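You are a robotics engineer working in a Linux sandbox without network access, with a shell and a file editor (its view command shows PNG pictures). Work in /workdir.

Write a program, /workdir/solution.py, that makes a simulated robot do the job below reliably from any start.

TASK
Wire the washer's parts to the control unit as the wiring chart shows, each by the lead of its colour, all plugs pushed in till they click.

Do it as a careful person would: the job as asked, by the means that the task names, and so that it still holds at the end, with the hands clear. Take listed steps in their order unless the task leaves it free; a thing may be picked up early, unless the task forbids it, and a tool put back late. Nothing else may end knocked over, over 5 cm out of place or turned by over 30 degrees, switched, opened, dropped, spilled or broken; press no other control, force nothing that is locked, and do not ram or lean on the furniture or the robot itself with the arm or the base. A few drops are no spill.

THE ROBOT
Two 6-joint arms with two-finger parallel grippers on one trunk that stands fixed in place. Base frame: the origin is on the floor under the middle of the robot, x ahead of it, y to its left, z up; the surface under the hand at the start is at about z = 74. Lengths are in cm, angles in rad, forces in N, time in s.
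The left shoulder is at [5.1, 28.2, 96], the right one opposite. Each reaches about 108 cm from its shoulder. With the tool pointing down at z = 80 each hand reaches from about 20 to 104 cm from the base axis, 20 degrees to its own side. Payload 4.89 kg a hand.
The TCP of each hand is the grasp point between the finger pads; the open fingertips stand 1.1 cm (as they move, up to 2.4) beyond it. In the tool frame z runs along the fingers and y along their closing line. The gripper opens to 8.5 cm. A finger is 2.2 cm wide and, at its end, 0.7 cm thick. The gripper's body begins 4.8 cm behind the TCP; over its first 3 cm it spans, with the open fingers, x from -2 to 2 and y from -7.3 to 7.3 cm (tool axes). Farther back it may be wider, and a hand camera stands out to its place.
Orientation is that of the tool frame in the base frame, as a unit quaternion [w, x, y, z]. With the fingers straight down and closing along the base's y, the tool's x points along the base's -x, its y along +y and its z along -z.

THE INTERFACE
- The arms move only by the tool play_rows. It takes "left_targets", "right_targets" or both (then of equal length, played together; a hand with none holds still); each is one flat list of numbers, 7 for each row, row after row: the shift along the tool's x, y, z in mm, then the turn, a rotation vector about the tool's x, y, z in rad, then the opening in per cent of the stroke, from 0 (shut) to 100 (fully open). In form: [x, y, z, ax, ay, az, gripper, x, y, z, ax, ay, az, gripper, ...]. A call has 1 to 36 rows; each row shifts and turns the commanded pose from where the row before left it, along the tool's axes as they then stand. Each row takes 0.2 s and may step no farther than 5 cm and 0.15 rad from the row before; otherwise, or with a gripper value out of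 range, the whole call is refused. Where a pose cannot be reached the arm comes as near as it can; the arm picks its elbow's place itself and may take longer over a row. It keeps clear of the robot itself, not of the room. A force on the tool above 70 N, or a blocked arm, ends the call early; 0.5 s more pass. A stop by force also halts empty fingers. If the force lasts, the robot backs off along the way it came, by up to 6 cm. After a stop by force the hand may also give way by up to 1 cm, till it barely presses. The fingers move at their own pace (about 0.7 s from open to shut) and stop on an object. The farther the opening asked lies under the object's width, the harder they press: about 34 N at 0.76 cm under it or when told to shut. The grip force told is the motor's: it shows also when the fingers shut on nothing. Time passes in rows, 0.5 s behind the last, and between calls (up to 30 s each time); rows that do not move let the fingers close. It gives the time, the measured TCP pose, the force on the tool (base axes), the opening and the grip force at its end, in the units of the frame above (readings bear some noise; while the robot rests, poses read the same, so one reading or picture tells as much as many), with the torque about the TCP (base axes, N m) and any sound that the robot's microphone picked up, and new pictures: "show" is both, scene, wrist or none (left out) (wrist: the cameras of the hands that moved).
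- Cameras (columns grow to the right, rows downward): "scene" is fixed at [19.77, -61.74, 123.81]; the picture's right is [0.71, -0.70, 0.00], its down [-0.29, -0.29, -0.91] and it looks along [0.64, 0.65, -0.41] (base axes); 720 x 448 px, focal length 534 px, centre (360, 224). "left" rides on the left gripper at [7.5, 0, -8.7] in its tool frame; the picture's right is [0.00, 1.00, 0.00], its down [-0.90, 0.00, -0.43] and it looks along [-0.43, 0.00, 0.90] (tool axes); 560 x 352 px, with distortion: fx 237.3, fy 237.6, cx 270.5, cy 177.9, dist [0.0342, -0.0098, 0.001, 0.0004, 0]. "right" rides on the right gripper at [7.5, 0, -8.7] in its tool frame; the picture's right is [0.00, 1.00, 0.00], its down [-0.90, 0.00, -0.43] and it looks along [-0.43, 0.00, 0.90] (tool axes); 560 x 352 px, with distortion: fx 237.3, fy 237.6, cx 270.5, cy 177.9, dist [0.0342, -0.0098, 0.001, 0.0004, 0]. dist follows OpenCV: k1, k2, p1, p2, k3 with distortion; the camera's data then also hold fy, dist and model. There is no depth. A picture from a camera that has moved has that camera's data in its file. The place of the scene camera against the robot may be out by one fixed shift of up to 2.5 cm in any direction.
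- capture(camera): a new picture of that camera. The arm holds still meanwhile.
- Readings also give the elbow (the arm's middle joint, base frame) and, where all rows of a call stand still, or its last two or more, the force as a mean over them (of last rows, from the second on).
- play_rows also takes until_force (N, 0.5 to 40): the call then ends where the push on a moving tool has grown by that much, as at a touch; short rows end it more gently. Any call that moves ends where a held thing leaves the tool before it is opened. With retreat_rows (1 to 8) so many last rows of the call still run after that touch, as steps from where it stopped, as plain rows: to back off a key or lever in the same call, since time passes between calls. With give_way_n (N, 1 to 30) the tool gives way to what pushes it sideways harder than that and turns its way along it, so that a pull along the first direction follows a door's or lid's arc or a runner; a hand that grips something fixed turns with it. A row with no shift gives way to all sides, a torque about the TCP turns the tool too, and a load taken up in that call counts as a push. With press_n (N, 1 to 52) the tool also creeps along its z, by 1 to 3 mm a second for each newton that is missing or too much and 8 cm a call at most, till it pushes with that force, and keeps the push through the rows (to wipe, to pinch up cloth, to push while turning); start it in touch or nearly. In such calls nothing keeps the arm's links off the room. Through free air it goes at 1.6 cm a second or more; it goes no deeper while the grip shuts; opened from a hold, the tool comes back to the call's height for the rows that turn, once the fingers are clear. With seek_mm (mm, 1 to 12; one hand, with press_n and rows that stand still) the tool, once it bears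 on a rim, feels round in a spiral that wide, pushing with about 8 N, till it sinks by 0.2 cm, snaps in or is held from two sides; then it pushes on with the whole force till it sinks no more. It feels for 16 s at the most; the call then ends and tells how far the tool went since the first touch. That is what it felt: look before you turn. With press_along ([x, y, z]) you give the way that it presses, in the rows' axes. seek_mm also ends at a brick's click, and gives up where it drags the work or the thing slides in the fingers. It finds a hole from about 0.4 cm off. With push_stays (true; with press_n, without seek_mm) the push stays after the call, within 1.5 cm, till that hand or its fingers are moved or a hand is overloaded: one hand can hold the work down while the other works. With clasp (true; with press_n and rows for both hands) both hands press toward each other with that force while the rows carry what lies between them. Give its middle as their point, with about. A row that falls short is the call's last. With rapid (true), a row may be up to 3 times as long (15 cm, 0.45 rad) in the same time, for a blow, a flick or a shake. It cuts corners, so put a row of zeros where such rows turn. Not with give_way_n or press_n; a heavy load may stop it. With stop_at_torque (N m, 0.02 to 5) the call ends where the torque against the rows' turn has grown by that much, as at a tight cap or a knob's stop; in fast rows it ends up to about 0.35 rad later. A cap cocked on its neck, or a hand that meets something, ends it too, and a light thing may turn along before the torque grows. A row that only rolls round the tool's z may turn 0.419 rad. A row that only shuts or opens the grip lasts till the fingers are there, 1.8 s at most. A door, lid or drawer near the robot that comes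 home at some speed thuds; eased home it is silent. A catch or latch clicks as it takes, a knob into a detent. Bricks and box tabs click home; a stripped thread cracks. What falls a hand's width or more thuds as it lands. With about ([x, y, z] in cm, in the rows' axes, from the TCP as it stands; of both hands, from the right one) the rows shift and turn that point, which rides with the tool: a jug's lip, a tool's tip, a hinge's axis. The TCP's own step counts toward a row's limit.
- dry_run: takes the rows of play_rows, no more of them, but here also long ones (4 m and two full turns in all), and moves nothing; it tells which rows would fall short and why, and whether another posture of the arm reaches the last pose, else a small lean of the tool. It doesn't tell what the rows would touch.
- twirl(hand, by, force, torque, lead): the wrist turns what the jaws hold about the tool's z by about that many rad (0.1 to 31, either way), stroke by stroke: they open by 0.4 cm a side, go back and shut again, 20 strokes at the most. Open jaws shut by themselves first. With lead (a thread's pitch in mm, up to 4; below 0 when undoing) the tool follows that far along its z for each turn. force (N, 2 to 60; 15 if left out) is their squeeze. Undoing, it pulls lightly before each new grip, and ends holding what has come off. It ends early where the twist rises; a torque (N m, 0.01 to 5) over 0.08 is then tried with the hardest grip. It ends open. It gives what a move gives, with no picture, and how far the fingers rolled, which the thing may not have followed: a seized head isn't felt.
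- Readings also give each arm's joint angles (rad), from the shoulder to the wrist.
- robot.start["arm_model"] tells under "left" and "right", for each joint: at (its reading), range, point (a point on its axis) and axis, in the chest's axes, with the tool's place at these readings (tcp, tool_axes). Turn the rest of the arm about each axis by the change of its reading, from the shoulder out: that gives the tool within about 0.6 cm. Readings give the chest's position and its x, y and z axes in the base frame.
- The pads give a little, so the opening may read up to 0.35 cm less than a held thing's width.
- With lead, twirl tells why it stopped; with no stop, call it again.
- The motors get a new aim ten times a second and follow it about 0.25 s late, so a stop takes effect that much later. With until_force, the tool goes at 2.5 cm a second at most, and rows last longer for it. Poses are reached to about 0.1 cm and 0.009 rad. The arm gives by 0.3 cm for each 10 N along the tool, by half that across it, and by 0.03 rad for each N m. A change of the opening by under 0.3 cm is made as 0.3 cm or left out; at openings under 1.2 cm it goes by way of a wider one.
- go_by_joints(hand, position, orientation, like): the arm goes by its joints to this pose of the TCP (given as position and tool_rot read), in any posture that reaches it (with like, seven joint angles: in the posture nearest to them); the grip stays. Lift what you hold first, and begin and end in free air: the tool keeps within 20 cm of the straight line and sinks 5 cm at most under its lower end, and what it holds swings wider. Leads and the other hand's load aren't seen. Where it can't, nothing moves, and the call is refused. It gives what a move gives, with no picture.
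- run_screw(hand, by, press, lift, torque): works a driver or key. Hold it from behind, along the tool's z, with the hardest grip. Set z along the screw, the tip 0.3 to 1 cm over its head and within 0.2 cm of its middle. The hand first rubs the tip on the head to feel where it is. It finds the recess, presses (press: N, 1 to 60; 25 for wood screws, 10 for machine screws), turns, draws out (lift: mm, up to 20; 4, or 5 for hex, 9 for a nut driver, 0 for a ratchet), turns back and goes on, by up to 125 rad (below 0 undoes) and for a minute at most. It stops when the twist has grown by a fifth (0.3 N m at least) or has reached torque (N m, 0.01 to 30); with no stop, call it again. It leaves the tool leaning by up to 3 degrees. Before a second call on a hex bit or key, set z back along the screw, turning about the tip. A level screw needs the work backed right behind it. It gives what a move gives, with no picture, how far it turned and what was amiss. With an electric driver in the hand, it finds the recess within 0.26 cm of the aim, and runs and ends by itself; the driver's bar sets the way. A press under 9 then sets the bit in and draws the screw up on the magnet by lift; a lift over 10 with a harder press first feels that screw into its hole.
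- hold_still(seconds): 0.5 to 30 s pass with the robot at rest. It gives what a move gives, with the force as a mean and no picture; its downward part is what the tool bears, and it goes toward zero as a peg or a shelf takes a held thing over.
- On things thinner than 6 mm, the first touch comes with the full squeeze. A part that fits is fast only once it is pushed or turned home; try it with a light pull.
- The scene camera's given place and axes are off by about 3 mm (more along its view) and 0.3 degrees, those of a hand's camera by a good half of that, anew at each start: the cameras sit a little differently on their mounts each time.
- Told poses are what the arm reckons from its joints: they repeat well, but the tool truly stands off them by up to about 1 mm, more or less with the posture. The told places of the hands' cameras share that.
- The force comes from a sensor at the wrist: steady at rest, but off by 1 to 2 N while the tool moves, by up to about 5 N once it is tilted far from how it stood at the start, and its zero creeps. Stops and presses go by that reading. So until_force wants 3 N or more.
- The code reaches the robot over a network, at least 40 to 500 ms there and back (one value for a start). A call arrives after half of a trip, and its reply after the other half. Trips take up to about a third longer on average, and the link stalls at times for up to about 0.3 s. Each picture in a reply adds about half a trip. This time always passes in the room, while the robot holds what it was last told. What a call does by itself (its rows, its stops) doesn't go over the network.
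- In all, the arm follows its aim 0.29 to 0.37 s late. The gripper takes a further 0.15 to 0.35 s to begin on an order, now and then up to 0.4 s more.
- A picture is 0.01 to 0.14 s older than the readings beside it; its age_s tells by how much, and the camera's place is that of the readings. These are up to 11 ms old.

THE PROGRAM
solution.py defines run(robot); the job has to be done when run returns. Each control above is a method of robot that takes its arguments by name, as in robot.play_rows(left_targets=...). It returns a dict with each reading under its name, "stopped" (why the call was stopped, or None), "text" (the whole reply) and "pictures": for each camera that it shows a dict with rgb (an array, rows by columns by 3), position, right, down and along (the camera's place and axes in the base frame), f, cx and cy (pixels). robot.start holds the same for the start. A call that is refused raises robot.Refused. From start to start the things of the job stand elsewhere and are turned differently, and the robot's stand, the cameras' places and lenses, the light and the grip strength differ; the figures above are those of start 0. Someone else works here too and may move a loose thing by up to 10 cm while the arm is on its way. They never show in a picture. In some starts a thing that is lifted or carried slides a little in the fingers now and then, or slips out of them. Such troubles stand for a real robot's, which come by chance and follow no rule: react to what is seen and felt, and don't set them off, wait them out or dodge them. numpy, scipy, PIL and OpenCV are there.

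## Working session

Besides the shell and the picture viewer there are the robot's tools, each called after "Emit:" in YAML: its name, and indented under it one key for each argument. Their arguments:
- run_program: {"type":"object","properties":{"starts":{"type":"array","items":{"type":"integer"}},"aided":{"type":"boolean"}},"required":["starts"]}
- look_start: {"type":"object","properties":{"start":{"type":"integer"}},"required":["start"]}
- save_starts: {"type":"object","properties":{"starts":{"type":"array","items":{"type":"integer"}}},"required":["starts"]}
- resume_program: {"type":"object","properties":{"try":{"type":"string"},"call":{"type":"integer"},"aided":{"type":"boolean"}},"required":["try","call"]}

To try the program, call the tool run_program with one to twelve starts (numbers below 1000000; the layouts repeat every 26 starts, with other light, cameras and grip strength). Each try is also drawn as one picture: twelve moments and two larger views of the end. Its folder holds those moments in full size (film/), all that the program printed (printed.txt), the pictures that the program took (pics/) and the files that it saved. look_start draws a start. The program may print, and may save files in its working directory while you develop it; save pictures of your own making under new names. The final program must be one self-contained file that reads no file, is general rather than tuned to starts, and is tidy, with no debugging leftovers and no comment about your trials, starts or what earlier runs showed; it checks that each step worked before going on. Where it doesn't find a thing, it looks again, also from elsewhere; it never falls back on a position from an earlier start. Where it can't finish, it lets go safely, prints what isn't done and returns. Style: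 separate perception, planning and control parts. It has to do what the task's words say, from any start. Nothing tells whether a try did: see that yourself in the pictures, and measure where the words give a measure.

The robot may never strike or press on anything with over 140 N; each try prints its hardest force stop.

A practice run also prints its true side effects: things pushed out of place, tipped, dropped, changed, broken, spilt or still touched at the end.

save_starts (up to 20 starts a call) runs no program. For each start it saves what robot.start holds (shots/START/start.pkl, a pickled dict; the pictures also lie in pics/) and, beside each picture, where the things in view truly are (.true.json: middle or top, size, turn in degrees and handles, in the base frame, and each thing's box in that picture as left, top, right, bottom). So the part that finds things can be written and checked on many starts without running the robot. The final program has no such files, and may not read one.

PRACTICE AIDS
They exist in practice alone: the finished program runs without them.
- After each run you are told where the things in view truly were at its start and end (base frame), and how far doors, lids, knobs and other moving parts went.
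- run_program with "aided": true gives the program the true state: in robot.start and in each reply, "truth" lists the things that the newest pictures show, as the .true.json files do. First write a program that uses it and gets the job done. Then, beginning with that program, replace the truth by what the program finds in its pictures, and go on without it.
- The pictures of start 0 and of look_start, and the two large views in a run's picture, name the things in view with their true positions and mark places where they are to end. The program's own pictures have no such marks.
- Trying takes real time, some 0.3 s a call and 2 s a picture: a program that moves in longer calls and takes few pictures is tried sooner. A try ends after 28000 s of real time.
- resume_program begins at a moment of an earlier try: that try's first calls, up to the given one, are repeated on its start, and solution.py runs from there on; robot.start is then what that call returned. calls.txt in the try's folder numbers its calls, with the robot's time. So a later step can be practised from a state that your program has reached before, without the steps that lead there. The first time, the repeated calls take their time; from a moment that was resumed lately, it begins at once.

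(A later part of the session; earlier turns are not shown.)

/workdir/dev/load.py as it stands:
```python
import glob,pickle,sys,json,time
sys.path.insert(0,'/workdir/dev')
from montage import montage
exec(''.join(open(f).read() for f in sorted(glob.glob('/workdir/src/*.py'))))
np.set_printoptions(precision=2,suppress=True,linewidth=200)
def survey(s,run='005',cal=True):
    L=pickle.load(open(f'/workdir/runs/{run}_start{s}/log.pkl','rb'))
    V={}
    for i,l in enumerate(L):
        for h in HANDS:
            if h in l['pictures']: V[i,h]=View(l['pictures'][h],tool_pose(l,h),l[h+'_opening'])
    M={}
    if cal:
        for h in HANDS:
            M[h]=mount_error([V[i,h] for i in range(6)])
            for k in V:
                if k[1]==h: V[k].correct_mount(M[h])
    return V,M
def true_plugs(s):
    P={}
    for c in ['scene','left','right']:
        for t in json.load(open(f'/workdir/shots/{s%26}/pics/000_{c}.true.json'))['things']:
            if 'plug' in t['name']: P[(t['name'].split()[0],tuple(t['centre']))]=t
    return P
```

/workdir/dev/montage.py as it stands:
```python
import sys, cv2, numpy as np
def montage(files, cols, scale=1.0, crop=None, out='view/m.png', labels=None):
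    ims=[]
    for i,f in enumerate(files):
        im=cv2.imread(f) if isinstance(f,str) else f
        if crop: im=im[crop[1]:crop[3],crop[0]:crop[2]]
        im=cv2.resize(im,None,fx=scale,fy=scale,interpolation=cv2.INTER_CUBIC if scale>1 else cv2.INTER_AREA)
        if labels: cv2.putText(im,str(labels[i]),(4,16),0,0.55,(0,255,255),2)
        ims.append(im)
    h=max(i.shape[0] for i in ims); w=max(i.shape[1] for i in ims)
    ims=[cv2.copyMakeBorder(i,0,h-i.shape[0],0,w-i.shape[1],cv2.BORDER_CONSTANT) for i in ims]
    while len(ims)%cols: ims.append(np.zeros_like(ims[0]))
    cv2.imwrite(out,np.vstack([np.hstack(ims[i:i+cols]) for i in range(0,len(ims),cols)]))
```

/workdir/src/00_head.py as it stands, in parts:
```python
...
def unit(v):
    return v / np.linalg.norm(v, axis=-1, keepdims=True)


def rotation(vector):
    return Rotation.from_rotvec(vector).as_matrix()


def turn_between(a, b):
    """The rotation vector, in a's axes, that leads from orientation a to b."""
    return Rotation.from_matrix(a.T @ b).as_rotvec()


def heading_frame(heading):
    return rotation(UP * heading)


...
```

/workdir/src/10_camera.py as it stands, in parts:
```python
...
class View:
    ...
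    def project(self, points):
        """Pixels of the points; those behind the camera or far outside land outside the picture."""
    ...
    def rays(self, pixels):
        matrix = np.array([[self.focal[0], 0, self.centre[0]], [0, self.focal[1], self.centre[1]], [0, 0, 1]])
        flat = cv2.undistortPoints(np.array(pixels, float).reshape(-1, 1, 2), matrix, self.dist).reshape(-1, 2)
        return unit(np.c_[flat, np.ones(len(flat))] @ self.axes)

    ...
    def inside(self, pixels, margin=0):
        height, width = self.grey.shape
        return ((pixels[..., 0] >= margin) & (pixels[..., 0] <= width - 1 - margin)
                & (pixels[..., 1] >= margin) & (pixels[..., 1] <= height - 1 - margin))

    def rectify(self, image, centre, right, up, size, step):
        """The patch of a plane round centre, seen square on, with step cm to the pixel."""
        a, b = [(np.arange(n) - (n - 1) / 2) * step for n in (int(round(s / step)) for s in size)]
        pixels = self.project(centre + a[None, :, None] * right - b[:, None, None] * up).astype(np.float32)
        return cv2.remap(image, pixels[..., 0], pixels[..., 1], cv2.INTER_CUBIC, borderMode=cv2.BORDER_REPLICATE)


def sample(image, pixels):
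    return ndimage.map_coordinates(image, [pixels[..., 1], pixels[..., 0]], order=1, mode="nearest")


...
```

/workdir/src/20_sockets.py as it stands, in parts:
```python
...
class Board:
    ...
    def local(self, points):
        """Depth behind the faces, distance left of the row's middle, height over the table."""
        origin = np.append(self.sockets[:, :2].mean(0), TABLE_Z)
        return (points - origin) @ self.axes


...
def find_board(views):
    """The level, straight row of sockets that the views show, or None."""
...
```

```bash
cd /workdir; cat > src/25_colour.py <<'E'

# ---------------------------------------------------------------- perception: colours

# Hue, tolerance (degrees) and least saturation of each lead's colour under neutral light.
COLOURS = {"red": (1, 14, 0.33), "yellow": (50, 11, 0.36), "green": (133, 30, 0.24),
           "blue": (221, 20, 0.30), "purple": (270, 22, 0.26)}
COLOUR_INDEX = {name: i for i, name in enumerate(COLOURS)}
PLAIN, DARK = len(COLOURS), len(COLOURS) + 1


def balanced(view):
    """The picture without its colour cast, scaled so that the grey of the room is 1."""
    if "balanced" not in view.cache:
        rgb = cv2.GaussianBlur(view.rgb.astype(np.float32), (0, 0), 0.5)
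        top, low = rgb.max(2), rgb.min(2)
        greyish = (top > 60) & (top < 240) & (top - low < 0.25 * top)
        view.cache["balanced"] = rgb / (np.median(rgb[greyish], axis=0) if greyish.any() else np.float32(128))
    return view.cache["balanced"]


def colour_labels(view):
    """For each pixel the index of its colour, or PLAIN, or DARK."""
    if "labels" not in view.cache:
        hue, saturation, value = cv2.split(cv2.cvtColor(balanced(view), cv2.COLOR_RGB2HSV))
        labels = np.where(value < 0.42, DARK, PLAIN).astype(np.uint8)
        for i, (middle, tolerance, least) in enumerate(COLOURS.values()):
            near = np.abs((hue - middle + 180) % 360 - 180) < tolerance
            labels[near & (saturation > least) & (saturation * value > 0.13)] = i
        view.cache["labels"] = labels
    return view.cache["labels"]

E
cat > src/30_chart.py <<'E'

# ---------------------------------------------------------------- perception: chart

BAR_LENGTH, ROW_PITCH = 200, 64      # pixels of the rectified chart


@dataclass
class ChartRow:
    """One line of the chart: the lead's colour and pictures of the port's and the part's name."""
    colour: str
    port: np.ndarray
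    part: np.ndarray


def colour_bars(view):
    """Colour and both ends (pixels, the reader's left first) of each straight bar on bright paper."""
    labels, bright = colour_labels(view), balanced(view).min(2)
    bars = []
    for colour, index in COLOUR_INDEX.items():
        count, parts, stats, _ = cv2.connectedComponentsWithStats((labels == index).astype(np.uint8))
        for i in np.flatnonzero(stats[1:, cv2.CC_STAT_AREA] > 80) + 1:
            pixels = np.argwhere(parts == i)[:, ::-1].astype(float)
            middle = pixels.mean(0)
            _, spread, (along, across) = np.linalg.svd(pixels - middle, full_matrices=False)
            length, width = spread * np.sqrt(12 / len(pixels))
            along = along * np.sign(along @ view.axes[:2, 1])
            ends = middle + np.outer([0.5, -0.5], along) * length
            beside = middle + np.outer([1, -1], across) * (width / 2 + 2)
            if (8 < length / width < 30 and len(pixels) > 0.75 * length * width and view.inside(ends, 12).all()
                    and sample(bright, beside).max() > 0.7):
                bars.append((colour, ends))
    return bars


def lettering(cell):
    """The print in a framed cell of the chart, cut to its bounds; ink is bright."""
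    paper = np.percentile(cell, 70)
    ink = np.clip(1 - cell / paper, 0, 1)
    count, parts, stats, _ = cv2.connectedComponentsWithStats((ink > 0.55 * np.percentile(ink, 97)).astype(np.uint8))
    height, width = cell.shape
    letters = [i for i, (x, y, w, h, area) in enumerate(stats)
               if i and y > 0 and y + h < height and x > 0 and x + w < width and h > 0.3 * height and area > 40]
    if not letters:
        return None
    rows, cols = np.nonzero(np.isin(parts, letters))
    return ink[max(rows.min() - 2, 0):rows.max() + 3, max(cols.min() - 2, 0):cols.max() + 3].astype(np.float32)


def read_chart(view):
    """The chart's lines from top to bottom, or None if the view doesn't show them all."""
    bars = colour_bars(view)
    choices = [[bar for bar in bars if bar[0] == colour] for colour in COLOURS]
    best = (2.5, None, None)
    for column in itertools.product(*choices):
        column = sorted(column, key=lambda bar: -view.rays(bar[1].mean(0))[0, 2])
        seen = view.rays(np.vstack([ends for _, ends in column])) @ view.axes.T
        layout = np.array([[x, row * ROW_PITCH] for row in range(len(column)) for x in (0, BAR_LENGTH)], float)
        warp, _ = cv2.findHomography(layout, seen[:, :2] / seen[:, 2:])
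        if warp is not None:
            fitted = cv2.perspectiveTransform(layout[None], warp)[0]
            error = np.abs(fitted - seen[:, :2] / seen[:, 2:]).max() * view.focal[0]
            best = min(best, (error, column, warp), key=lambda entry: entry[0])
    _, column, warp = best
    if column is None:
        return None

    def cell(left, right, row):
        grid = np.stack(np.meshgrid(np.arange(left, right) * 1.0, row * ROW_PITCH + np.arange(-23, 24.0)), -1)
        flat = cv2.perspectiveTransform(grid, warp)
        pixels = view.project(view.position + 10 * np.dstack([flat, np.ones(flat.shape[:2])]) @ view.axes)
        return lettering(sample(view.grey, pixels)) if view.inside(pixels).all() else None

    rows = [ChartRow(colour, cell(-52, -4, row), cell(BAR_LENGTH + 6, BAR_LENGTH + 218, row))
            for row, (colour, _) in enumerate(column)]
    return None if any(row.port is None or row.part is None for row in rows) else rows


def label_likeness(views, board, index, word, is_port):
    """How well the print above a socket agrees with a word from the chart (1 at best)."""
    step, socket = 0.04, board.sockets[index]
    centre, size = (socket + 1.9 * UP, (3.0, 2.6)) if is_port else (socket + 2.5 * UP, (9.0, 2.0))
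    widths = np.arange(1.1, 2.1, 0.1) if is_port else np.arange(4.4, 8.4, 0.1)
    heights = (1.5, 1.7, 1.9) if is_port else (0.7, 0.85, 1.0)
    corners = centre + np.outer([-0.5, 0.5], board.axes[:, 1]) * size[0]
    usable = [view for view in views if view.inside(view.project(corners)).all()]
    usable.sort(key=lambda view: np.linalg.norm(view.position - centre))
    best = 0.0
    for view in usable[:3]:
        patch = view.rectify(view.grey, centre, -board.axes[:, 1], UP, size, step)
        for width, height in itertools.product(widths, heights):
            model = cv2.resize(word, (int(width / step), int(height / step)), interpolation=cv2.INTER_AREA)
            score = cv2.matchTemplate(patch, cv2.GaussianBlur(model, (0, 0), 1.0), cv2.TM_CCOEFF_NORMED)
            best = max(best, -score.min() if is_port else np.abs(score).max())
    return best


def match_chart(rows, board, views):
    """For each colour its two sockets (the port's first), or None if the labels leave a doubt."""
    count = len(rows)
    if len(board.sockets) != 2 * count:
        return None
    place = board.local(board.sockets)[:, 1]
    first = np.argmin(place[:count + 1] - place[count - 1:])
    ports = list(range(first, first + count))
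    parts = [i for i in range(2 * count) if i not in ports]
    chosen = []
    for sockets, is_port in ((ports, True), (parts, False)):
        scores = np.array([[label_likeness(views, board, i, row.port if is_port else row.part, is_port)
                            for i in sockets] for row in rows])
        totals = sorted((scores[range(count), order].sum(), order) for order in itertools.permutations(range(count)))
        if totals[-1][0] < 0.65 * count or totals[-1][0] - totals[-2][0] < 0.1:
            return None
        chosen.append([sockets[k] for k in totals[-1][1]])
    return {row.colour: pair for row, pair in zip(rows, zip(*chosen))}

E
cat > dev/t3.py <<'E'
exec(open('/workdir/dev/load.py').read())
ims=[]
for s in range(12):
    V,M=survey(s)
    W=[V[i,h] for i in (3,4,5) for h in HANDS]+[V[6,'left']]
    B=find_board(W)
    for k in (7,8):
        t=time.time()
        rows=read_chart(V[k,'left'])
        print(s,k,len(colour_bars(V[k,'left'])),rows and [r.colour[0] for r in rows],rows and match_chart(rows,B,W),'%.1f'%(time.time()-t))
        if rows and k==8 and len(B.sockets)==10:
            for so,ip in (([2,3,4,5,6],True),([7,0,8,9,1],False)):
                S=np.array([[label_likeness(W,B,i,r.port if ip else r.part,ip) for i in so] for r in rows])
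                print('    ',np.diag(S),(S-np.eye(5)).max())
        if rows and k==8:
            im=np.zeros((260,290),np.uint8)
            for j,r in enumerate(rows):
                im[j*52:j*52+r.port.shape[0],:r.port.shape[1]]=r.port*255
                im[j*52:j*52+r.part.shape[0],60:60+r.part.shape[1]]=r.part*255
            ims.append(cv2.cvtColor(im,cv2.COLOR_GRAY2BGR))
montage(ims,6,0.8,out='/workdir/view/a.png')
E
python3 dev/t3.py
```

```text
0 7 5 None None 0.1
0 8 5 None None 0.1
1 7 5 None None 0.1
1 8 5 None None 0.1
2 7 5 None None 0.1
2 8 5 None None 0.1
3 7 5 None None 0.1
3 8 5 None None 0.1
4 7 5 None None 0.1
4 8 5 None None 0.1
5 7 5 None None 0.1
5 8 5 None None 0.1
6 7 4 None None 0.1
6 8 5 None None 0.1
7 7 5 None None 0.1
7 8 5 None None 0.1
8 7 4 None None 0.1
8 8 5 None None 0.1
9 7 5 None None 0.1
9 8 5 None None 0.1
10 7 4 None None 0.1
10 8 5 None None 0.1
11 7 5 None None 0.1
11 8 5 None None 0.1Traceback (most recent call last):
  File "/workdir/dev/t3.py", line 21, in <module>
    montage(ims,6,0.8,out='/workdir/view/a.png')
    ~~~~~~~^^^^^^^^^^^^^^^^^^^^^^^^^^^^^^^^^^^^^
  File "/workdir/dev/montage.py", line 10, in montage
    h=max(i.shape[0] for i in ims); w=max(i.shape[1] for i in ims)
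ValueError: max() iterable argument is empty
```

View /workdir/view/a.png

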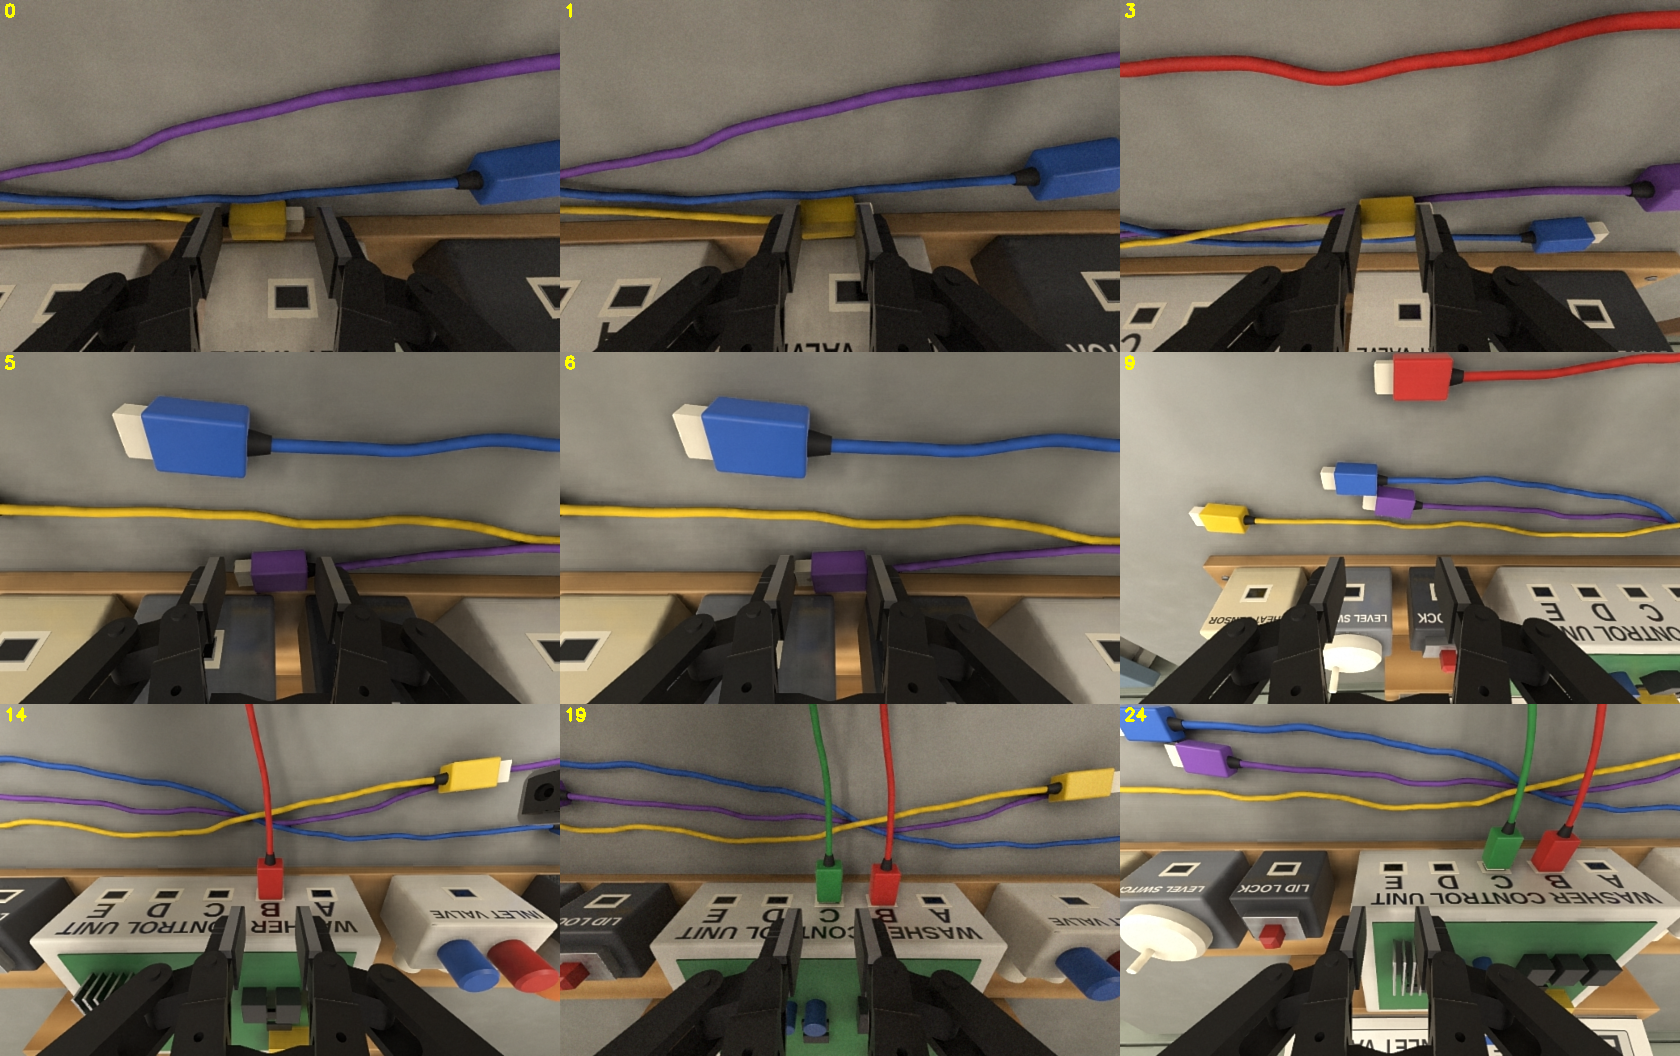

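```bash
cd /workdir; cat > dev/t4.py <<'E'
exec(open('/workdir/dev/load.py').read())
ims=[]
for s,k in ((0,8),(6,8),(1,7)):
    V,M=survey(s,cal=False); view=V[k,'left']
    column=sorted(colour_bars(view), key=lambda bar: -view.rays(bar[1].mean(0))[0, 2])
    seen = view.rays(np.vstack([ends for _, ends in column])) @ view.axes.T
    layout = np.array([[x, row * ROW_PITCH] for row in range(len(column)) for x in (0, BAR_LENGTH)], float)
    warp, _ = cv2.findHomography(layout, seen[:, :2] / seen[:, 2:])
    print([c[0] for c in column],np.abs(cv2.perspectiveTransform(layout[None], warp)[0]-seen[:, :2] / seen[:, 2:]).max()*237)
    grid = np.stack(np.meshgrid(np.arange(-80,460) * 1.0, np.arange(-50,300.0)), -1)
    flat = cv2.perspectiveTransform(grid, warp)
    pixels = view.project(view.position + 10 * np.dstack([flat, np.ones(flat.shape[:2])]) @ view.axes)
    im=cv2.cvtColor(sample(view.grey,pixels).astype(np.uint8),cv2.COLOR_GRAY2BGR)
    for r in range(5):
        for a,b in ((-52,-4),(206,418)): cv2.rectangle(im,(a+80,r*64+50-23),(b+80,r*64+50+23),(0,0,255))
    ims.append(im)
montage(ims,3,1,out='/workdir/view/c.png')
E
python3 dev/t4.py
```

```text
['yellow', 'red', 'green', 'purple', 'blue'] 0.6871911612043259
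['yellow', 'red', 'green', 'purple', 'blue'] 1.072266854389368
['yellow', 'red', 'green', 'purple', 'blue'] 3.4168291368004313
```

View /workdir/view/c.png

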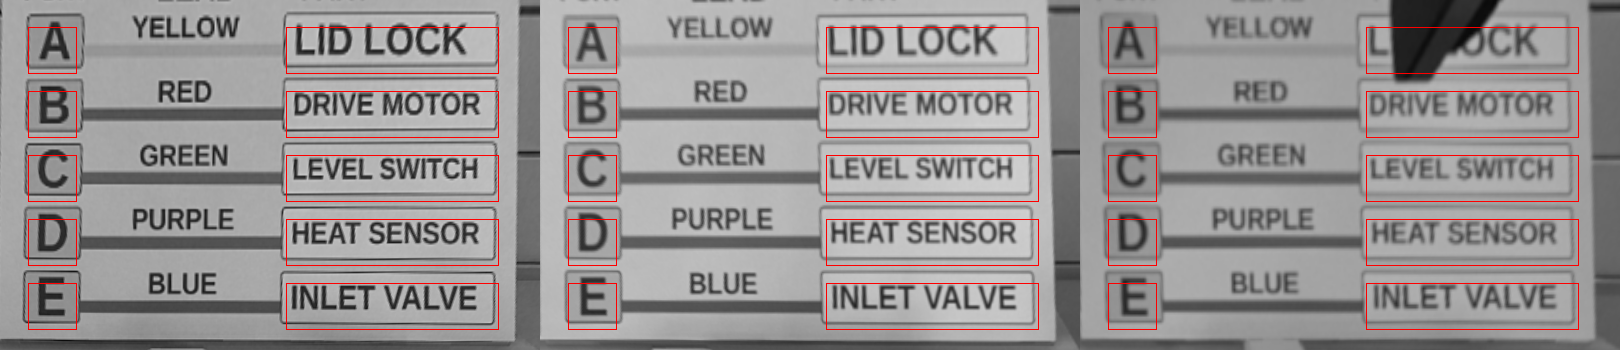

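```bash
cd /workdir; python3 - <<'E'
import re
p='src/30_chart.py'; s=open(p).read()
s=s.replace("np.arange(-23, 24.0)","np.arange(-31, 14.0)").replace("cell(-52, -4, row), cell(BAR_LENGTH + 6, BAR_LENGTH + 218, row)","cell(-52, -6, row), cell(BAR_LENGTH + 3, BAR_LENGTH + 208, row)")
s=s.replace("""    height, width = cell.shape
    letters = [i for i, (x, y, w, h, area) in enumerate(stats)
               if i and y > 0 and y + h < height and x > 0 and x + w < width and h > 0.3 * height and area > 40]""","""    letters = [i for i, (_, y, _, h, area) in enumerate(stats)
               if i and y > 0 and y + h < len(cell) and h > 0.3 * len(cell) and area > 40]""")
open(p,'w').write(s)
E
sed -i 's/for k in (7,8):/for k in (8,):/' dev/t3.py; python3 dev/t3.py
```

```text
0 8 5 ['y', 'r', 'g', 'p', 'b'] {'yellow': (2, 7), 'red': (3, 0), 'green': (4, 8), 'purple': (5, 9), 'blue': (6, 1)} 5.1
     [0.98 0.97 0.97 0.97 0.96] 0.8014979958534241
     [0.92 0.92 0.89 0.84 0.95] 0.5027528405189514
1 8 5 ['y', 'r', 'g', 'p', 'b'] None 0.1
2 8 5 ['y', 'r', 'g', 'p', 'b'] {'yellow': (2, 7), 'red': (3, 0), 'green': (4, 8), 'purple': (5, 9), 'blue': (6, 1)} 5.4
     [0.98 0.97 0.99 0.98 0.96] 0.8338961601257324
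     [0.95 0.94 0.91 0.89 0.95] 0.5042610764503479
3 8 5 ['y', 'r', 'g', 'p', 'b'] None 0.1
4 8 5 ['y', 'r', 'g', 'p', 'b'] {'yellow': (2, 7), 'red': (3, 0), 'green': (4, 8), 'purple': (5, 9), 'blue': (6, 1)} 5.1
     [0.98 0.97 0.98 0.96 0.96] 0.8384077548980713
     [0.93 0.93 0.92 0.89 0.94] 0.5317627787590027
5 8 5 None None 0.1
6 8 5 ['y', 'r', 'g', 'p', 'b'] {'yellow': (2, 7), 'red': (3, 0), 'green': (4, 8), 'purple': (5, 9), 'blue': (6, 1)} 4.9
     [0.99 0.98 0.99 0.98 0.97] 0.8082449436187744
     [0.95 0.93 0.93 0.87 0.93] 0.5543976426124573
7 8 5 None None 0.1
8 8 5 ['y', 'r', 'g', 'p', 'b'] {'yellow': (2, 7), 'red': (3, 0), 'green': (4, 8), 'purple': (5, 9), 'blue': (6, 1)} 5.6
     [0.99 0.98 0.99 0.98 0.96] 0.8199845552444458
     [0.94 0.94 0.91 0.87 0.92] 0.5777762532234192
9 8 5 ['y', 'r', 'g', 'p', 'b'] {'yellow': (2, 7), 'red': (3, 0), 'green': (4, 8), 'purple': (5, 9), 'blue': (6, 1)} 5.3
     [0.99 0.98 0.99 0.98 0.97] 0.8303297758102417
     [0.9  0.93 0.78 0.73 0.95] 0.5495655536651611
10 8 5 ['y', 'r', 'g', 'p', 'b'] {'yellow': (2, 7), 'red': (3, 0), 'green': (4, 8), 'purple': (5, 9), 'blue': (6, 1)} 5.2
     [0.99 0.97 0.99 0.99 0.98] 0.8439468145370483
     [0.94 0.93 0.92 0.91 0.94] 0.5317770838737488
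11 8 5 ['y', 'r', 'g', 'p', 'b'] {'yellow': (2, 7), 'red': (3, 0), 'green': (4, 8), 'purple': (5, 9), 'blue': (6, 1)} 5.2
     [0.98 0.97 0.99 0.98 0.97] 0.8305251598358154
     [0.93 0.93 0.91 0.9  0.95] 0.476635217666626
```

View /workdir/view/a.png

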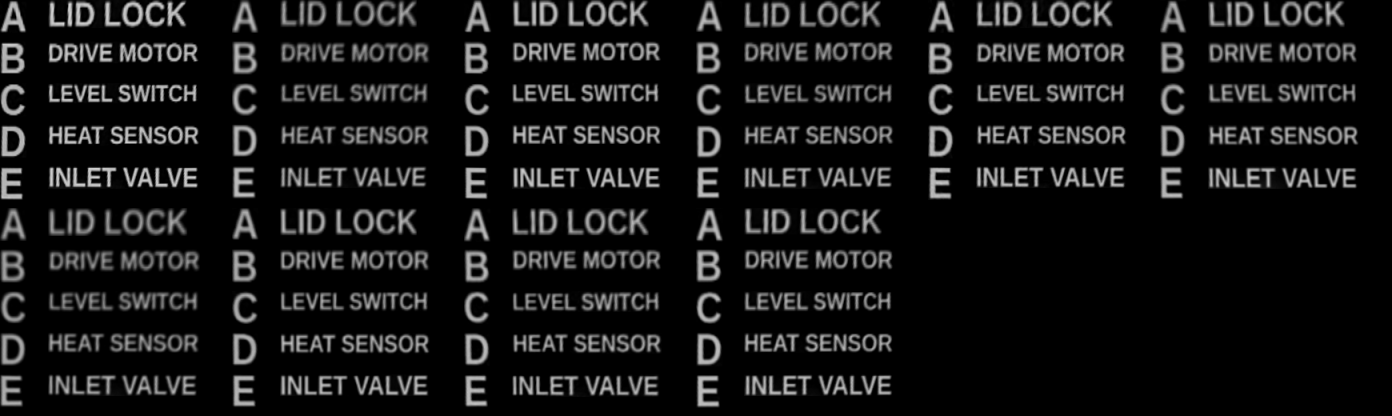

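```bash
cd /workdir; sed -i 's/((0,8),(6,8),(1,7))/((5,8),(7,8))/; s/((-52,-4),(206,418))/((-52,-6),(203,408))/; s/50-23/50-31/; s/50+23/50+13/' dev/t4.py; python3 dev/t4.py
cat > src/40_leads.py <<'E'

# ---------------------------------------------------------------- perception: leads and plugs

VOXEL = 0.2
BEVEL = 0.1
CORNERS = np.array(list(itertools.product((-0.5, 0.5), repeat=3)))


@dataclass
class Plug:
    colour: str
    centre: np.ndarray
    axes: np.ndarray
    fit: float = 0.0                 # share of its outline that the pictures bear out

    def place(self, points):
        return self.centre + np.asarray(points, float) @ self.axes.T

    def local(self, points):
        return (points - self.centre) @ self.axes

    @property
    def tip(self):
        return self.place([BODY[0] / 2 + NOSE[0], 0, 0])

    @property
    def heading(self):
        return np.arctan2(self.axes[1, 0], self.axes[0, 0])

    def moved(self, shift, turn):
        return Plug(self.colour, self.centre + shift, rotation(turn) @ self.axes, self.fit)

    def in_tool(self, tool):
        return Plug(self.colour, (self.centre - tool[0]) @ tool[1], tool[1].T @ self.axes, self.fit)

    def carried_by(self, tool):
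        return Plug(self.colour, tool[0] + tool[1] @ self.centre, tool[1] @ self.axes, self.fit)

    def surface(self):
        """Points that fill the body, the nose and the boot."""
        def block(middle, size):
            steps = [np.linspace(-s / 2, s / 2, int(s / 0.3) + 2) for s in size]
            return np.stack(np.meshgrid(*steps), -1).reshape(-1, 3) + [middle, 0, 0]
        return self.place(np.vstack([block(0, BODY), block((BODY[0] + NOSE[0]) / 2, NOSE),
                                     block(-(BODY[0] + BOOT_LENGTH) / 2, (BOOT_LENGTH, 0.6, 0.6))]))


@dataclass
class Scene:
    """The plugs that were found, and for each colour the points that its lead takes up."""
    plugs: list
    leads: dict = field(default_factory=dict)


def colour_votes(view):
    """Per pixel: which colours it shows (a bit each), and whether something might hide a lead there."""
    if "votes" not in view.cache:
        labels, near = colour_labels(view), np.ones((3, 3), np.uint8)
        bits = sum(cv2.dilate((labels == i).astype(np.uint8), near) << i for i in range(len(COLOURS)))
        view.cache["votes"] = bits, (bits > 0) | (cv2.dilate((labels == DARK).astype(np.uint8), near) > 0)
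    return view.cache["votes"]


def colour_hull(views, colour, board):
    """The points before the board that show this colour in three views and bare table in none."""
    index = COLOUR_INDEX[colour]
    heights = TABLE_Z + np.arange(VOXEL, 7.5, VOXEL)
    cells = []
    for view in views:
        pixels = np.argwhere(colour_labels(view) == index)[:, ::-1]
        if len(pixels):
            rays = view.rays(pixels)
            rays = rays[rays[:, 2] < -0.2]
            points = view.position + rays[:, None] * ((heights - view.position[2]) / rays[:, 2:])[..., None]
            local = board.local(points)
            cells.append(np.round(points[(local[..., 0] < -0.1) & (local[..., 0] > -45) & (np.abs(local[..., 1]) < 75)] / VOXEL))
    if not cells:
        return np.zeros((0, 3))
    keys = np.unique((np.vstack(cells).astype(np.int64) + 1024) @ [1 << 24, 1 << 12, 1])
    points = (np.stack([keys >> 24, keys >> 12 & 4095, keys & 4095], 1) - 1024) * VOXEL
    votes, hidden = np.zeros(len(points), int), np.zeros(len(points), int)
    for view in views:
        pixels = np.round(view.project(points)).astype(int)
        inside = view.inside(pixels)
        bits, covered = (image[pixels[:, 1] * inside, pixels[:, 0] * inside] for image in colour_votes(view))
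        shows = inside & (bits >> index & 1 > 0)
        keep = ~inside | covered
        points, votes, hidden = points[keep], (votes + shows)[keep], (hidden + (inside & ~shows))[keep]
    return points[(votes >= 3) & (hidden < votes - 1)]


def outline(view, plug, count):
    """Samples of the body's outline: points in the plug's frame and outward normals in the picture."""
    corners = CORNERS * (BODY - 2 * BEVEL)
    pixels = view.project(plug.place(corners))
    order = cv2.convexHull(pixels.astype(np.float32), returnPoints=False)[:, 0]
    share = np.linspace(0.12, 0.88, count)[:, None]
    points, normals = [], []
    for a, b in zip(order, np.roll(order, -1)):
        way = pixels[b] - pixels[a]
        if np.linalg.norm(way) > 2.5:
            normal = unit(way)[::-1] * [1, -1]
            points.append(corners[a] + share * (corners[b] - corners[a]))
            normals.append(np.tile(normal * np.sign(normal @ (pixels[a] - pixels.mean(0))), (count, 1)))
    return (np.vstack(points), np.vstack(normals)) if points else (np.zeros((0, 3)), np.zeros((0, 2)))


def colour_edges(view, colour, pixels, normals, reach):
    """How far along each normal the colour ends (pixels); nan where it doesn't end within reach."""
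    step, side = 0.5, 5
    offsets = np.arange(-reach - side * step, reach + (side + 1) * step, step)
    lines = pixels[:, None] + offsets[:, None] * normals[:, None]
    shows = sample((colour_labels(view) == COLOUR_INDEX[colour]).astype(np.float32), lines) > 0.5
    ends = shows[:, side:-side - 1] & ~shows[:, side + 1:-side] & shows[:, side - 3:-side - 4] & ~shows[:, 2 * side:-1]
    nearest = np.argmin(np.where(ends, np.abs(offsets[side:-side - 1]), np.inf), axis=1)
    rows = np.arange(len(pixels))[:, None]
    window = lines[rows, nearest[:, None] + np.arange(2 * side + 1)]
    profile = np.stack([sample(balanced(view)[..., k], window) for k in range(3)], -1)
    change = profile[:, 0] - profile[:, -1]
    share = np.einsum("nsk,nk->ns", profile - profile[:, -1:], change) / ((change ** 2).sum(1)[:, None] + 1e-6)
    found = offsets[nearest] + (np.clip(share, 0, 1).sum(1) - 0.5) * step
    return np.where(ends.any(1) & view.inside(pixels, reach), found, np.nan)


def fit_plug(views, plug, reaches=(0.7, 0.35, 0.15), slack=(1.5, 0.6), prior=None):
    """Move the plug's body till its outline lies on the colour's edges in all views.

    reaches: how far edges are sought in each round (cm); slack: how firmly it is tied to the prior
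    pose, as the shift and the turn that weigh as much as one pixel of one sample.
    """
    prior = prior or plug
    views = [view for view in views if view.inside(view.project(plug.centre), 4)]
    tie = 1 / np.repeat(slack, 3) if len(slack) == 2 else 1 / np.asarray(slack)
    for reach in reaches:
        marks, total = [], 0
        for view in views:
            points, normals = outline(view, plug, 6)
            if not len(points):
                continue
            scale = view.focal[0] / ((plug.centre - view.position) @ view.axes[2])
            pixels = view.project(plug.place(points)) + BEVEL * scale * normals
            found = colour_edges(view, plug.colour, pixels, normals, max(2.0, reach * scale))
            good = ~np.isnan(found)
            target = np.einsum("nk,nk->n", pixels, normals) + found - BEVEL * scale
            marks.append((view, points[good], normals[good], target[good]))
            total += len(points)
        if sum(len(mark[1]) for mark in marks) < 8:
            return Plug(plug.colour, plug.centre, plug.axes, 0.0)

        def misses(step):
            moved = plug.moved(step[:3], step[3:])
            return np.concatenate([np.einsum("nk,nk->n", view.project(moved.place(points)), normals) - target
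                                   for view, points, normals, target in marks])

        offset = np.r_[prior.local(plug.centre), turn_between(prior.axes, plug.axes)]
        to_prior = np.kron(np.eye(2), prior.axes.T) * tie[:, None]
        step = np.zeros(6)
        base = misses(step)
        slope = np.stack([(misses(1e-3 * e) - base) / 1e-3 for e in np.eye(6)], 1)
        for _ in range(6):
            weight = 1 / (1 + ((base + slope @ step) / (0.4 + 3 * reach)) ** 2)
            step = -np.linalg.solve(slope.T * weight @ slope + to_prior.T @ to_prior,
                                    slope.T * weight @ base + to_prior.T @ (offset * tie))
        agreement = np.exp(-(misses(step) / 0.7) ** 2 / 2).sum() / total
        plug = plug.moved(step[:3], step[3:])
        plug.fit = agreement
    return plug


def nose_first(views, plug):
    """The plug turned so that x leads to its white nose, and z points upward rather than down."""
    ends = plug.place([[sign * x, y, 0] for sign in (1, -1) for x in (1.85, 2.1, 2.35) for y in (-0.1, 0.1)])
    lead = 0.0
    for view in views:
        pixels = view.project(ends)
        if view.inside(pixels).all():
            white = sample(balanced(view).min(2), pixels).reshape(2, -1).mean(1)
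            lead += white[0] - white[1]
    axes = plug.axes * ([1, 1, 1] if lead >= 0 else [-1, -1, 1])
    return Plug(plug.colour, plug.centre, axes * ([1, 1, 1] if axes[2, 2] >= 0 else [1, -1, -1]), plug.fit)


def plug_at(views, colour, points):
    """The plug that best explains a thick clump of a colour's points."""
    middle = points.mean(0)
    along = np.linalg.svd(points[:, :2] - middle[:2], full_matrices=False)[2][0]
    middle[2] = max(middle[2] - 0.2, TABLE_Z + BODY[2] / 2)
    views = sorted(views, key=lambda view: np.linalg.norm(view.position - middle))
    views = [view for view in views if view.inside(view.project(middle), 8)][:5]
    best = Plug(colour, middle, np.eye(3))
    for turn, roll in ((0, 0), (0, 90), (0, 35), (0, -35), (45, 0), (-45, 0), (90, 0)):
        axes = heading_frame(np.arctan2(along[1], along[0]) + turn * DEG) @ rotation([roll * DEG, 0, 0])
        plug = fit_plug(views, Plug(colour, middle, axes), reaches=(0.8, 0.6, 0.35, 0.2))
        best = max(best, plug, key=lambda candidate: candidate.fit)
        if best.fit > 0.75 and roll:
            break
    return nose_first(views, best)


def find_plugs(views, colour, points):
    """Up to two plugs of a colour, where its points are thickest."""
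    plugs = []
    for _ in range(4):
        if len(points) < 100 or len(plugs) == 2:
            break
        tree = cKDTree(points)
        seeds = points[::5]
        crowd = tree.query_ball_point(seeds, 1.0, return_length=True)
        if crowd.max() * VOXEL ** 3 < 1.6:
            break
        middle = seeds[np.argmax(crowd)]
        thick = seeds[(crowd > 0.6 * crowd.max()) & (np.linalg.norm(seeds - middle, axis=1) < 2.6)]
        plug = plug_at(views, colour, thick) if len(thick) > 3 else None
        if plug and plug.fit > 0.35 and all(np.linalg.norm(plug.centre - p.centre) > 1.5 for p in plugs):
            plugs.append(plug)
            middle = plug.centre
        points = points[np.linalg.norm(points - middle, axis=1) > 2.4]
    return plugs


def lead_core(points, plugs):
    """The middle line of a lead: the points outside its plugs, each drawn in to its neighbours' mean."""
    for plug in plugs:
        local = plug.local(points)
        points = points[(np.abs(local[:, 0] - 0.3) > 2.3) | (np.linalg.norm(local[:, 1:], axis=1) > 2.2)]
    if len(points) == 0:
        return points
    tree = cKDTree(points)
    seeds = points[np.unique(np.round(points / 0.4), axis=0, return_index=True)[1]]
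    for _ in range(3):
        near = tree.query_ball_point(seeds, 0.7)
        seeds = np.array([points[i].mean(0) for i in near if len(i) > 4]).reshape(-1, 3)
    seeds[:, 2] = np.maximum(seeds[:, 2], TABLE_Z + LEAD_RADIUS)
    return seeds


def find_scene(views, board):
    scene = Scene([])
    for colour in COLOURS:
        points = colour_hull(views, colour, board)
        plugs = find_plugs(views, colour, points)
        scene.plugs += plugs
        scene.leads[colour] = lead_core(points, plugs)
    return scene

E
cat >> dev/load.py <<'E'
BGR={'red':(0,0,255),'yellow':(0,220,255),'green':(0,200,0),'blue':(255,80,0),'purple':(200,0,160)}
def draw_scene(sc,board,k=12):
    im=np.full((k*46,k*124,3),235,np.uint8)
    def top(p): return int((62-p[1])*k),int((88-p[0])*k)
    def side(p): return int((62-p[1])*k),int(k*45-(p[2]-74)*k)
    cv2.line(im,(0,k*45),(k*124,k*45),(0,0,0)); cv2.line(im,top([86,62]),top([86,-62]),(0,0,0)); cv2.line(im,top([60,62]),top([60,-62]),(150,150,150))
    for s in board.sockets: cv2.circle(im,top(s),4,(0,0,0),-1)
    for c,P in sc.leads.items():
        for p in P: cv2.circle(im,top(p),2,BGR[c],-1); cv2.circle(im,side(p),1,BGR[c],-1)
    for p in sc.plugs:
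        C=p.place(CORNERS*BODY)
        for f in (top,side):
            for i in range(8):
                for j in (1,2,4):
                    if not i&j: cv2.line(im,f(C[i]),f(C[i|j]),BGR[p.colour],1)
            cv2.line(im,f(p.centre),f(p.tip),(0,0,0),2)
    return im
E
cat > dev/t5.py <<'E'
exec(open('/workdir/dev/load.py').read())
ims=[]
for s in map(int,sys.argv[1:]):
    V,M=survey(s)
    B=find_board([V[i,h] for i in (3,4,5) for h in HANDS]+[V[6,'left']])
    t=time.time()
    sc=find_scene([V[i,h] for i in (0,1,2) for h in HANDS],B)
    print(s,len(sc.plugs),'%.1fs'%(time.time()-t)); E=[]
    for p in sc.plugs:
        c=p.place([.5,0,0]); k,t=min(((k,t) for k,t in true_plugs(s).items() if k[0]==p.colour),key=lambda kt:np.linalg.norm(c-kt[0][1]))
        e=c-k[1]; dy=(p.heading/DEG-t['yaw']-90+180)%360-180; roll=np.arcsin(p.axes[2,1])/DEG; pit=np.arcsin(p.axes[2,0])/DEG
        if np.abs(e).max()>.2 or abs(dy)>3 or abs(roll)>5 or abs(pit)>4 or p.fit<.6: print('   ',p.colour,k[1],e,'yaw %.1f roll %.1f pitch %.1f (%s) fit %.2f'%(dy,roll,pit,t['tilt'],p.fit))
        E.append([*e,dy,roll,pit,p.fit])
    print('   med',np.median(E,0),'mad',np.median(np.abs(E-np.median(E,0)),0))
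    ims.append(draw_scene(sc,B))
montage(ims[:2],1,1,out='/workdir/view/a.png')
E
python3 dev/t5.py 9 4 0 1 2 3 5 6 7 8 10 11
```

```text
['yellow', 'red', 'green', 'purple', 'blue'] 2.609457039527468
['yellow', 'red', 'green', 'purple', 'blue'] 2.891203547113534
9 10 1.7s
    red (65.1, 38.4, 74.8) [-0.06 -0.03 -0.19] yaw -0.3 roll -1.2 pitch 5.2 (90) fit 0.74
    blue (76.9, -20.7, 74.8) [ 0.1   0.   -0.03] yaw 1.6 roll 78.0 pitch -3.8 (90) fit 0.65
    purple (70.8, -34.2, 74.8) [ 0.17 -0.06 -0.1 ] yaw -0.4 roll 1.5 pitch 10.4 (90) fit 0.82
    purple (75.4, 21.8, 74.8) [-0.01 -0.07 -0.18] yaw 0.6 roll -79.6 pitch -1.6 (90) fit 0.77
   med [-0.01 -0.06 -0.11 -0.18  0.03  1.05  0.76] mad [0.05 0.03 0.07 0.48 1.39 2.54 0.04]
4 10 1.8s
    red (69.8, -26.4, 74.8) [ 0.08 -0.01 -0.14] yaw 1.1 roll 0.2 pitch -5.0 (90) fit 0.83
    yellow (80.2, -42.4, 74.8) [ 0.13 -0.18 -0.2 ] yaw 1.6 roll 0.8 pitch -0.8 (90) fit 0.79
    green (64.6, -37.7, 74.8) [ 0.03 -0.06 -0.02] yaw 0.8 roll 1.8 pitch 5.3 (90) fit 0.74
    green (64.3, 18.5, 74.8) [-0.15 -0.01 -0.15] yaw -0.1 roll 12.6 pitch -1.8 (90) fit 0.87
    blue (77.2, -30.4, 74.8) [ 0.16 -0.08 -0.2 ] yaw 2.4 roll 1.1 pitch -2.3 (90) fit 0.84
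    purple (85.0, -27.5, 74.8) [ 0.15 -0.05 -0.22] yaw 1.0 roll 78.1 pitch -0.9 (90) fit 0.80
   med [ 0.03 -0.04 -0.14  1.09  0.96 -1.06  0.83] mad [0.09 0.03 0.06 0.87 1.   0.96 0.03]
0 10 1.8s
    yellow (80.7, 16.9, 74.8) [ 0.03 -0.19 -0.05] yaw -1.4 roll -10.1 pitch -6.3 (90) fit 0.76
    green (65.2, -31.6, 74.8) [ 0.03 -0.17  0.06] yaw -0.8 roll -1.3 pitch 5.6 (90) fit 0.67
    blue (76.3, -27.5, 74.8) [ 0.03 -0.09  0.11] yaw 1.2 roll 6.8 pitch 0.1 (90) fit 0.83
   med [ 0.03 -0.13 -0.01  0.52 -1.27  0.03  0.83] mad [0.01 0.02 0.04 0.95 1.92 1.73 0.07]
1 9 1.6s
    red (67.3, 27.5, 74.8) [0.   0.02 0.06] yaw 0.6 roll -1.0 pitch 6.5 (90) fit 0.92
    purple (72.6, -44.9, 74.8) [ 0.1  -0.12 -0.12] yaw -0.7 roll 1.9 pitch 4.5 (90) fit 0.76
   med [ 0.04 -0.03  0.02  0.38  1.01  1.74  0.86] mad [0.05 0.01 0.04 0.51 1.57 2.76 0.05]
2 10 2.0s
    yellow (77.9, -35.3, 74.8) [ 0.11 -0.08 -0.19] yaw -1.3 roll 3.1 pitch 5.9 (90) fit 0.86
    yellow (80.4, 20.7, 74.8) [-0.01 -0.07  0.23] yaw -1.1 roll -7.6 pitch -3.0 (88) fit 0.73
    green (68.3, -27.7, 74.8) [ 0.04 -0.05 -0.11] yaw -0.7 roll 0.7 pitch 4.8 (90) fit 0.87
    blue (75.2, -10.5, 74.8) [0.07 0.02 0.14] yaw 3.3 roll 74.2 pitch -12.8 (88) fit 0.70
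    purple (79.1, 35.0, 74.8) [-0.   -0.06 -0.1 ] yaw 3.1 roll -4.6 pitch 10.2 (90) fit 0.75
    purple (78.2, -21.2, 75.1) [0.07 0.02 0.02] yaw -2.2 roll 19.2 pitch 4.1 (93) fit 0.78
   med [-0.   -0.07 -0.03 -0.55  0.76 -0.99  0.75] mad [0.05 0.08 0.09 0.59 2.48 3.89 0.03]
3 10 1.7s
    red (83.9, -25.8, 74.8) [ 0.07 -0.   -0.23] yaw 3.5 roll -9.7 pitch -5.9 (88) fit 0.78
    blue (78.1, -33.9, 74.8) [ 0.05 -0.16 -0.24] yaw 0.5 roll 0.4 pitch 1.6 (90) fit 0.78
    purple (74.9, -43.0, 74.8) [ 0.09 -0.11 -0.22] yaw 0.7 roll 4.0 pitch 5.5 (90) fit 0.75
    purple (63.6, 11.9, 74.8) [ 0.11 -0.16 -0.46] yaw -4.8 roll -74.3 pitch -15.5 (90) fit 0.52
   med [ 0.05 -0.02 -0.16  0.28 -0.39  0.85  0.76] mad [0.05 0.08 0.07 0.75 2.36 3.38 0.02]
5 9 2.2s
    red (84.8, -11.0, 74.8) [-0.33  0.12  0.21] yaw 0.1 roll -2.8 pitch -4.1 (89) fit 0.60
    yellow (82.3, 29.5, 74.8) [-0.17 -0.14  0.3 ] yaw 1.9 roll -83.4 pitch 1.6 (90) fit 0.70
    yellow (83.1, -26.4, 74.8) [ 0.08  0.04 -0.12] yaw -3.0 roll -12.9 pitch 5.7 (90) fit 0.67
    green (63.6, 20.4, 74.8) [-0.12 -0.04  0.05] yaw 2.8 roll 84.3 pitch -4.9 (90) fit 0.69
    green (65.1, -35.8, 74.8) [-0.04  0.14 -0.14] yaw -1.0 roll -2.6 pitch 9.8 (90) fit 0.67
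    blue (76.3, 31.6, 74.8) [-0.03 -0.07  0.21] yaw 0.3 roll -2.2 pitch 3.8 (90) fit 0.76
    blue (76.0, -24.6, 74.8) [ 0.06  0.18 -0.15] yaw -1.6 roll 76.6 pitch 1.2 (90) fit 0.68
    purple (80.7, -33.5, 74.8) [ 0.04  0.06 -0.23] yaw -4.8 roll -0.9 pitch 5.9 (90) fit 0.77
    purple (85.0, 22.2, 74.8) [-0.23 -0.2   0.29] yaw -2.2 roll 0.4 pitch -3.6 (90) fit 0.71
   med [-0.04  0.04  0.05 -1.   -2.22  1.55  0.69] mad [0.1  0.1  0.19 1.34 2.64 4.31 0.02]
6 10 1.9s
    red (69.7, -7.1, 74.8) [-0.06  0.08 -0.03] yaw 4.0 roll 3.0 pitch -11.0 (90) fit 0.65
    red (73.5, 48.9, 74.8) [ 0.05  0.19 -0.21] yaw -2.4 roll -5.7 pitch -4.9 (90) fit 0.70
    yellow (80.6, -23.9, 74.8) [ 0.   -0.01 -0.05] yaw 0.5 roll 81.2 pitch -1.1 (90) fit 0.80
    yellow (82.6, 32.2, 74.8) [-0.02  0.12  0.01] yaw 3.5 roll 18.3 pitch 7.3 (90) fit 0.69
    purple (75.0, 29.3, 74.8) [ 0.03  0.05 -0.09] yaw -0.8 roll -5.4 pitch 2.0 (90) fit 0.64
   med [-0.01  0.09 -0.06  0.16 -0.15  0.1   0.7 ] mad [0.05 0.04 0.03 1.   4.13 2.82 0.06]
7 10 1.9s
    yellow (78.4, -33.4, 74.8) [-0.09  0.04 -0.08] yaw -0.5 roll 2.3 pitch 4.3 (90) fit 0.84
    green (67.2, 20.5, 74.8) [-0.12  0.06  0.05] yaw -1.3 roll 1.2 pitch -5.6 (90) fit 0.78
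   med [-0.1   0.06 -0.02  0.04 -0.16 -0.2   0.8 ] mad [0.02 0.02 0.04 0.47 1.71 2.65 0.03]
8 10 1.9s
    red (63.9, 31.9, 74.8) [-0.03 -0.07  0.26] yaw 0.2 roll -67.6 pitch 8.2 (90) fit 0.66
    yellow (81.5, 29.1, 74.8) [ 0.14  0.01 -0.13] yaw 3.3 roll 1.8 pitch 6.5 (90) fit 0.72
    green (68.0, -32.5, 74.8) [ 0.08 -0.09 -0.13] yaw -0.6 roll 0.3 pitch 7.2 (90) fit 0.82
    green (62.9, 23.5, 74.8) [ 0.13 -0.05 -0.21] yaw 1.2 roll -87.0 pitch -2.8 (90) fit 0.67
    blue (76.5, 37.2, 74.8) [ 0.04  0.05 -0.15] yaw -0.7 roll 0.9 pitch -0.6 (90) fit 0.58
   med [ 0.1  -0.06 -0.13  0.78  0.55 -0.58  0.73] mad [0.04 0.04 0.03 0.93 1.26 2.33 0.05]
10 10 2.1s
    blue (76.3, -19.3, 74.8) [-0.05  0.02  0.08] yaw 0.3 roll -5.7 pitch 0.3 (90) fit 0.67
    blue (78.1, 36.9, 74.8) [ 0.06 -0.01 -0.21] yaw -0.8 roll 0.3 pitch -0.1 (90) fit 0.62
    purple (69.4, -38.1, 74.8) [-0.02 -0.16 -0.14] yaw -2.1 roll 1.7 pitch 11.5 (90) fit 0.81
    purple (74.8, 16.4, 74.8) [-0.03 -0.12 -0.04] yaw 0.6 roll -82.4 pitch -2.7 (89) fit 0.73
   med [-0.03 -0.05 -0.03 -0.06  0.01  0.52  0.73] mad [0.02 0.05 0.09 0.88 1.64 1.35 0.07]
11 9 1.8s
    red (73.8, -25.4, 75.0) [-0.09 -0.01 -0.11] yaw -0.7 roll -15.1 pitch 1.7 (90) fit 0.85
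    green (61.6, 19.0, 74.8) [-0.05 -0.03 -0.06] yaw -6.5 roll 7.0 pitch -3.5 (90) fit 0.78
    blue (80.6, 26.4, 74.8) [-0.02  0.01 -0.2 ] yaw 1.4 roll 0.6 pitch 2.2 (90) fit 0.88
    blue (76.8, -29.7, 74.8) [ 0.   -0.05 -0.25] yaw 0.5 roll -0.4 pitch 0.5 (90) fit 0.88
    purple (73.1, 12.3, 74.8) [ 0.02 -0.06 -0.14] yaw -2.3 roll -83.3 pitch -2.3 (90) fit 0.69
    purple (74.0, -43.9, 74.8) [-0.08 -0.28 -0.38] yaw -0.9 roll 1.5 pitch 0.9 (90) fit 0.64
   med [-0.02 -0.03 -0.14 -0.67 -0.16  0.45  0.81] mad [0.03 0.02 0.06 1.17 1.61 1.28 0.04]
```

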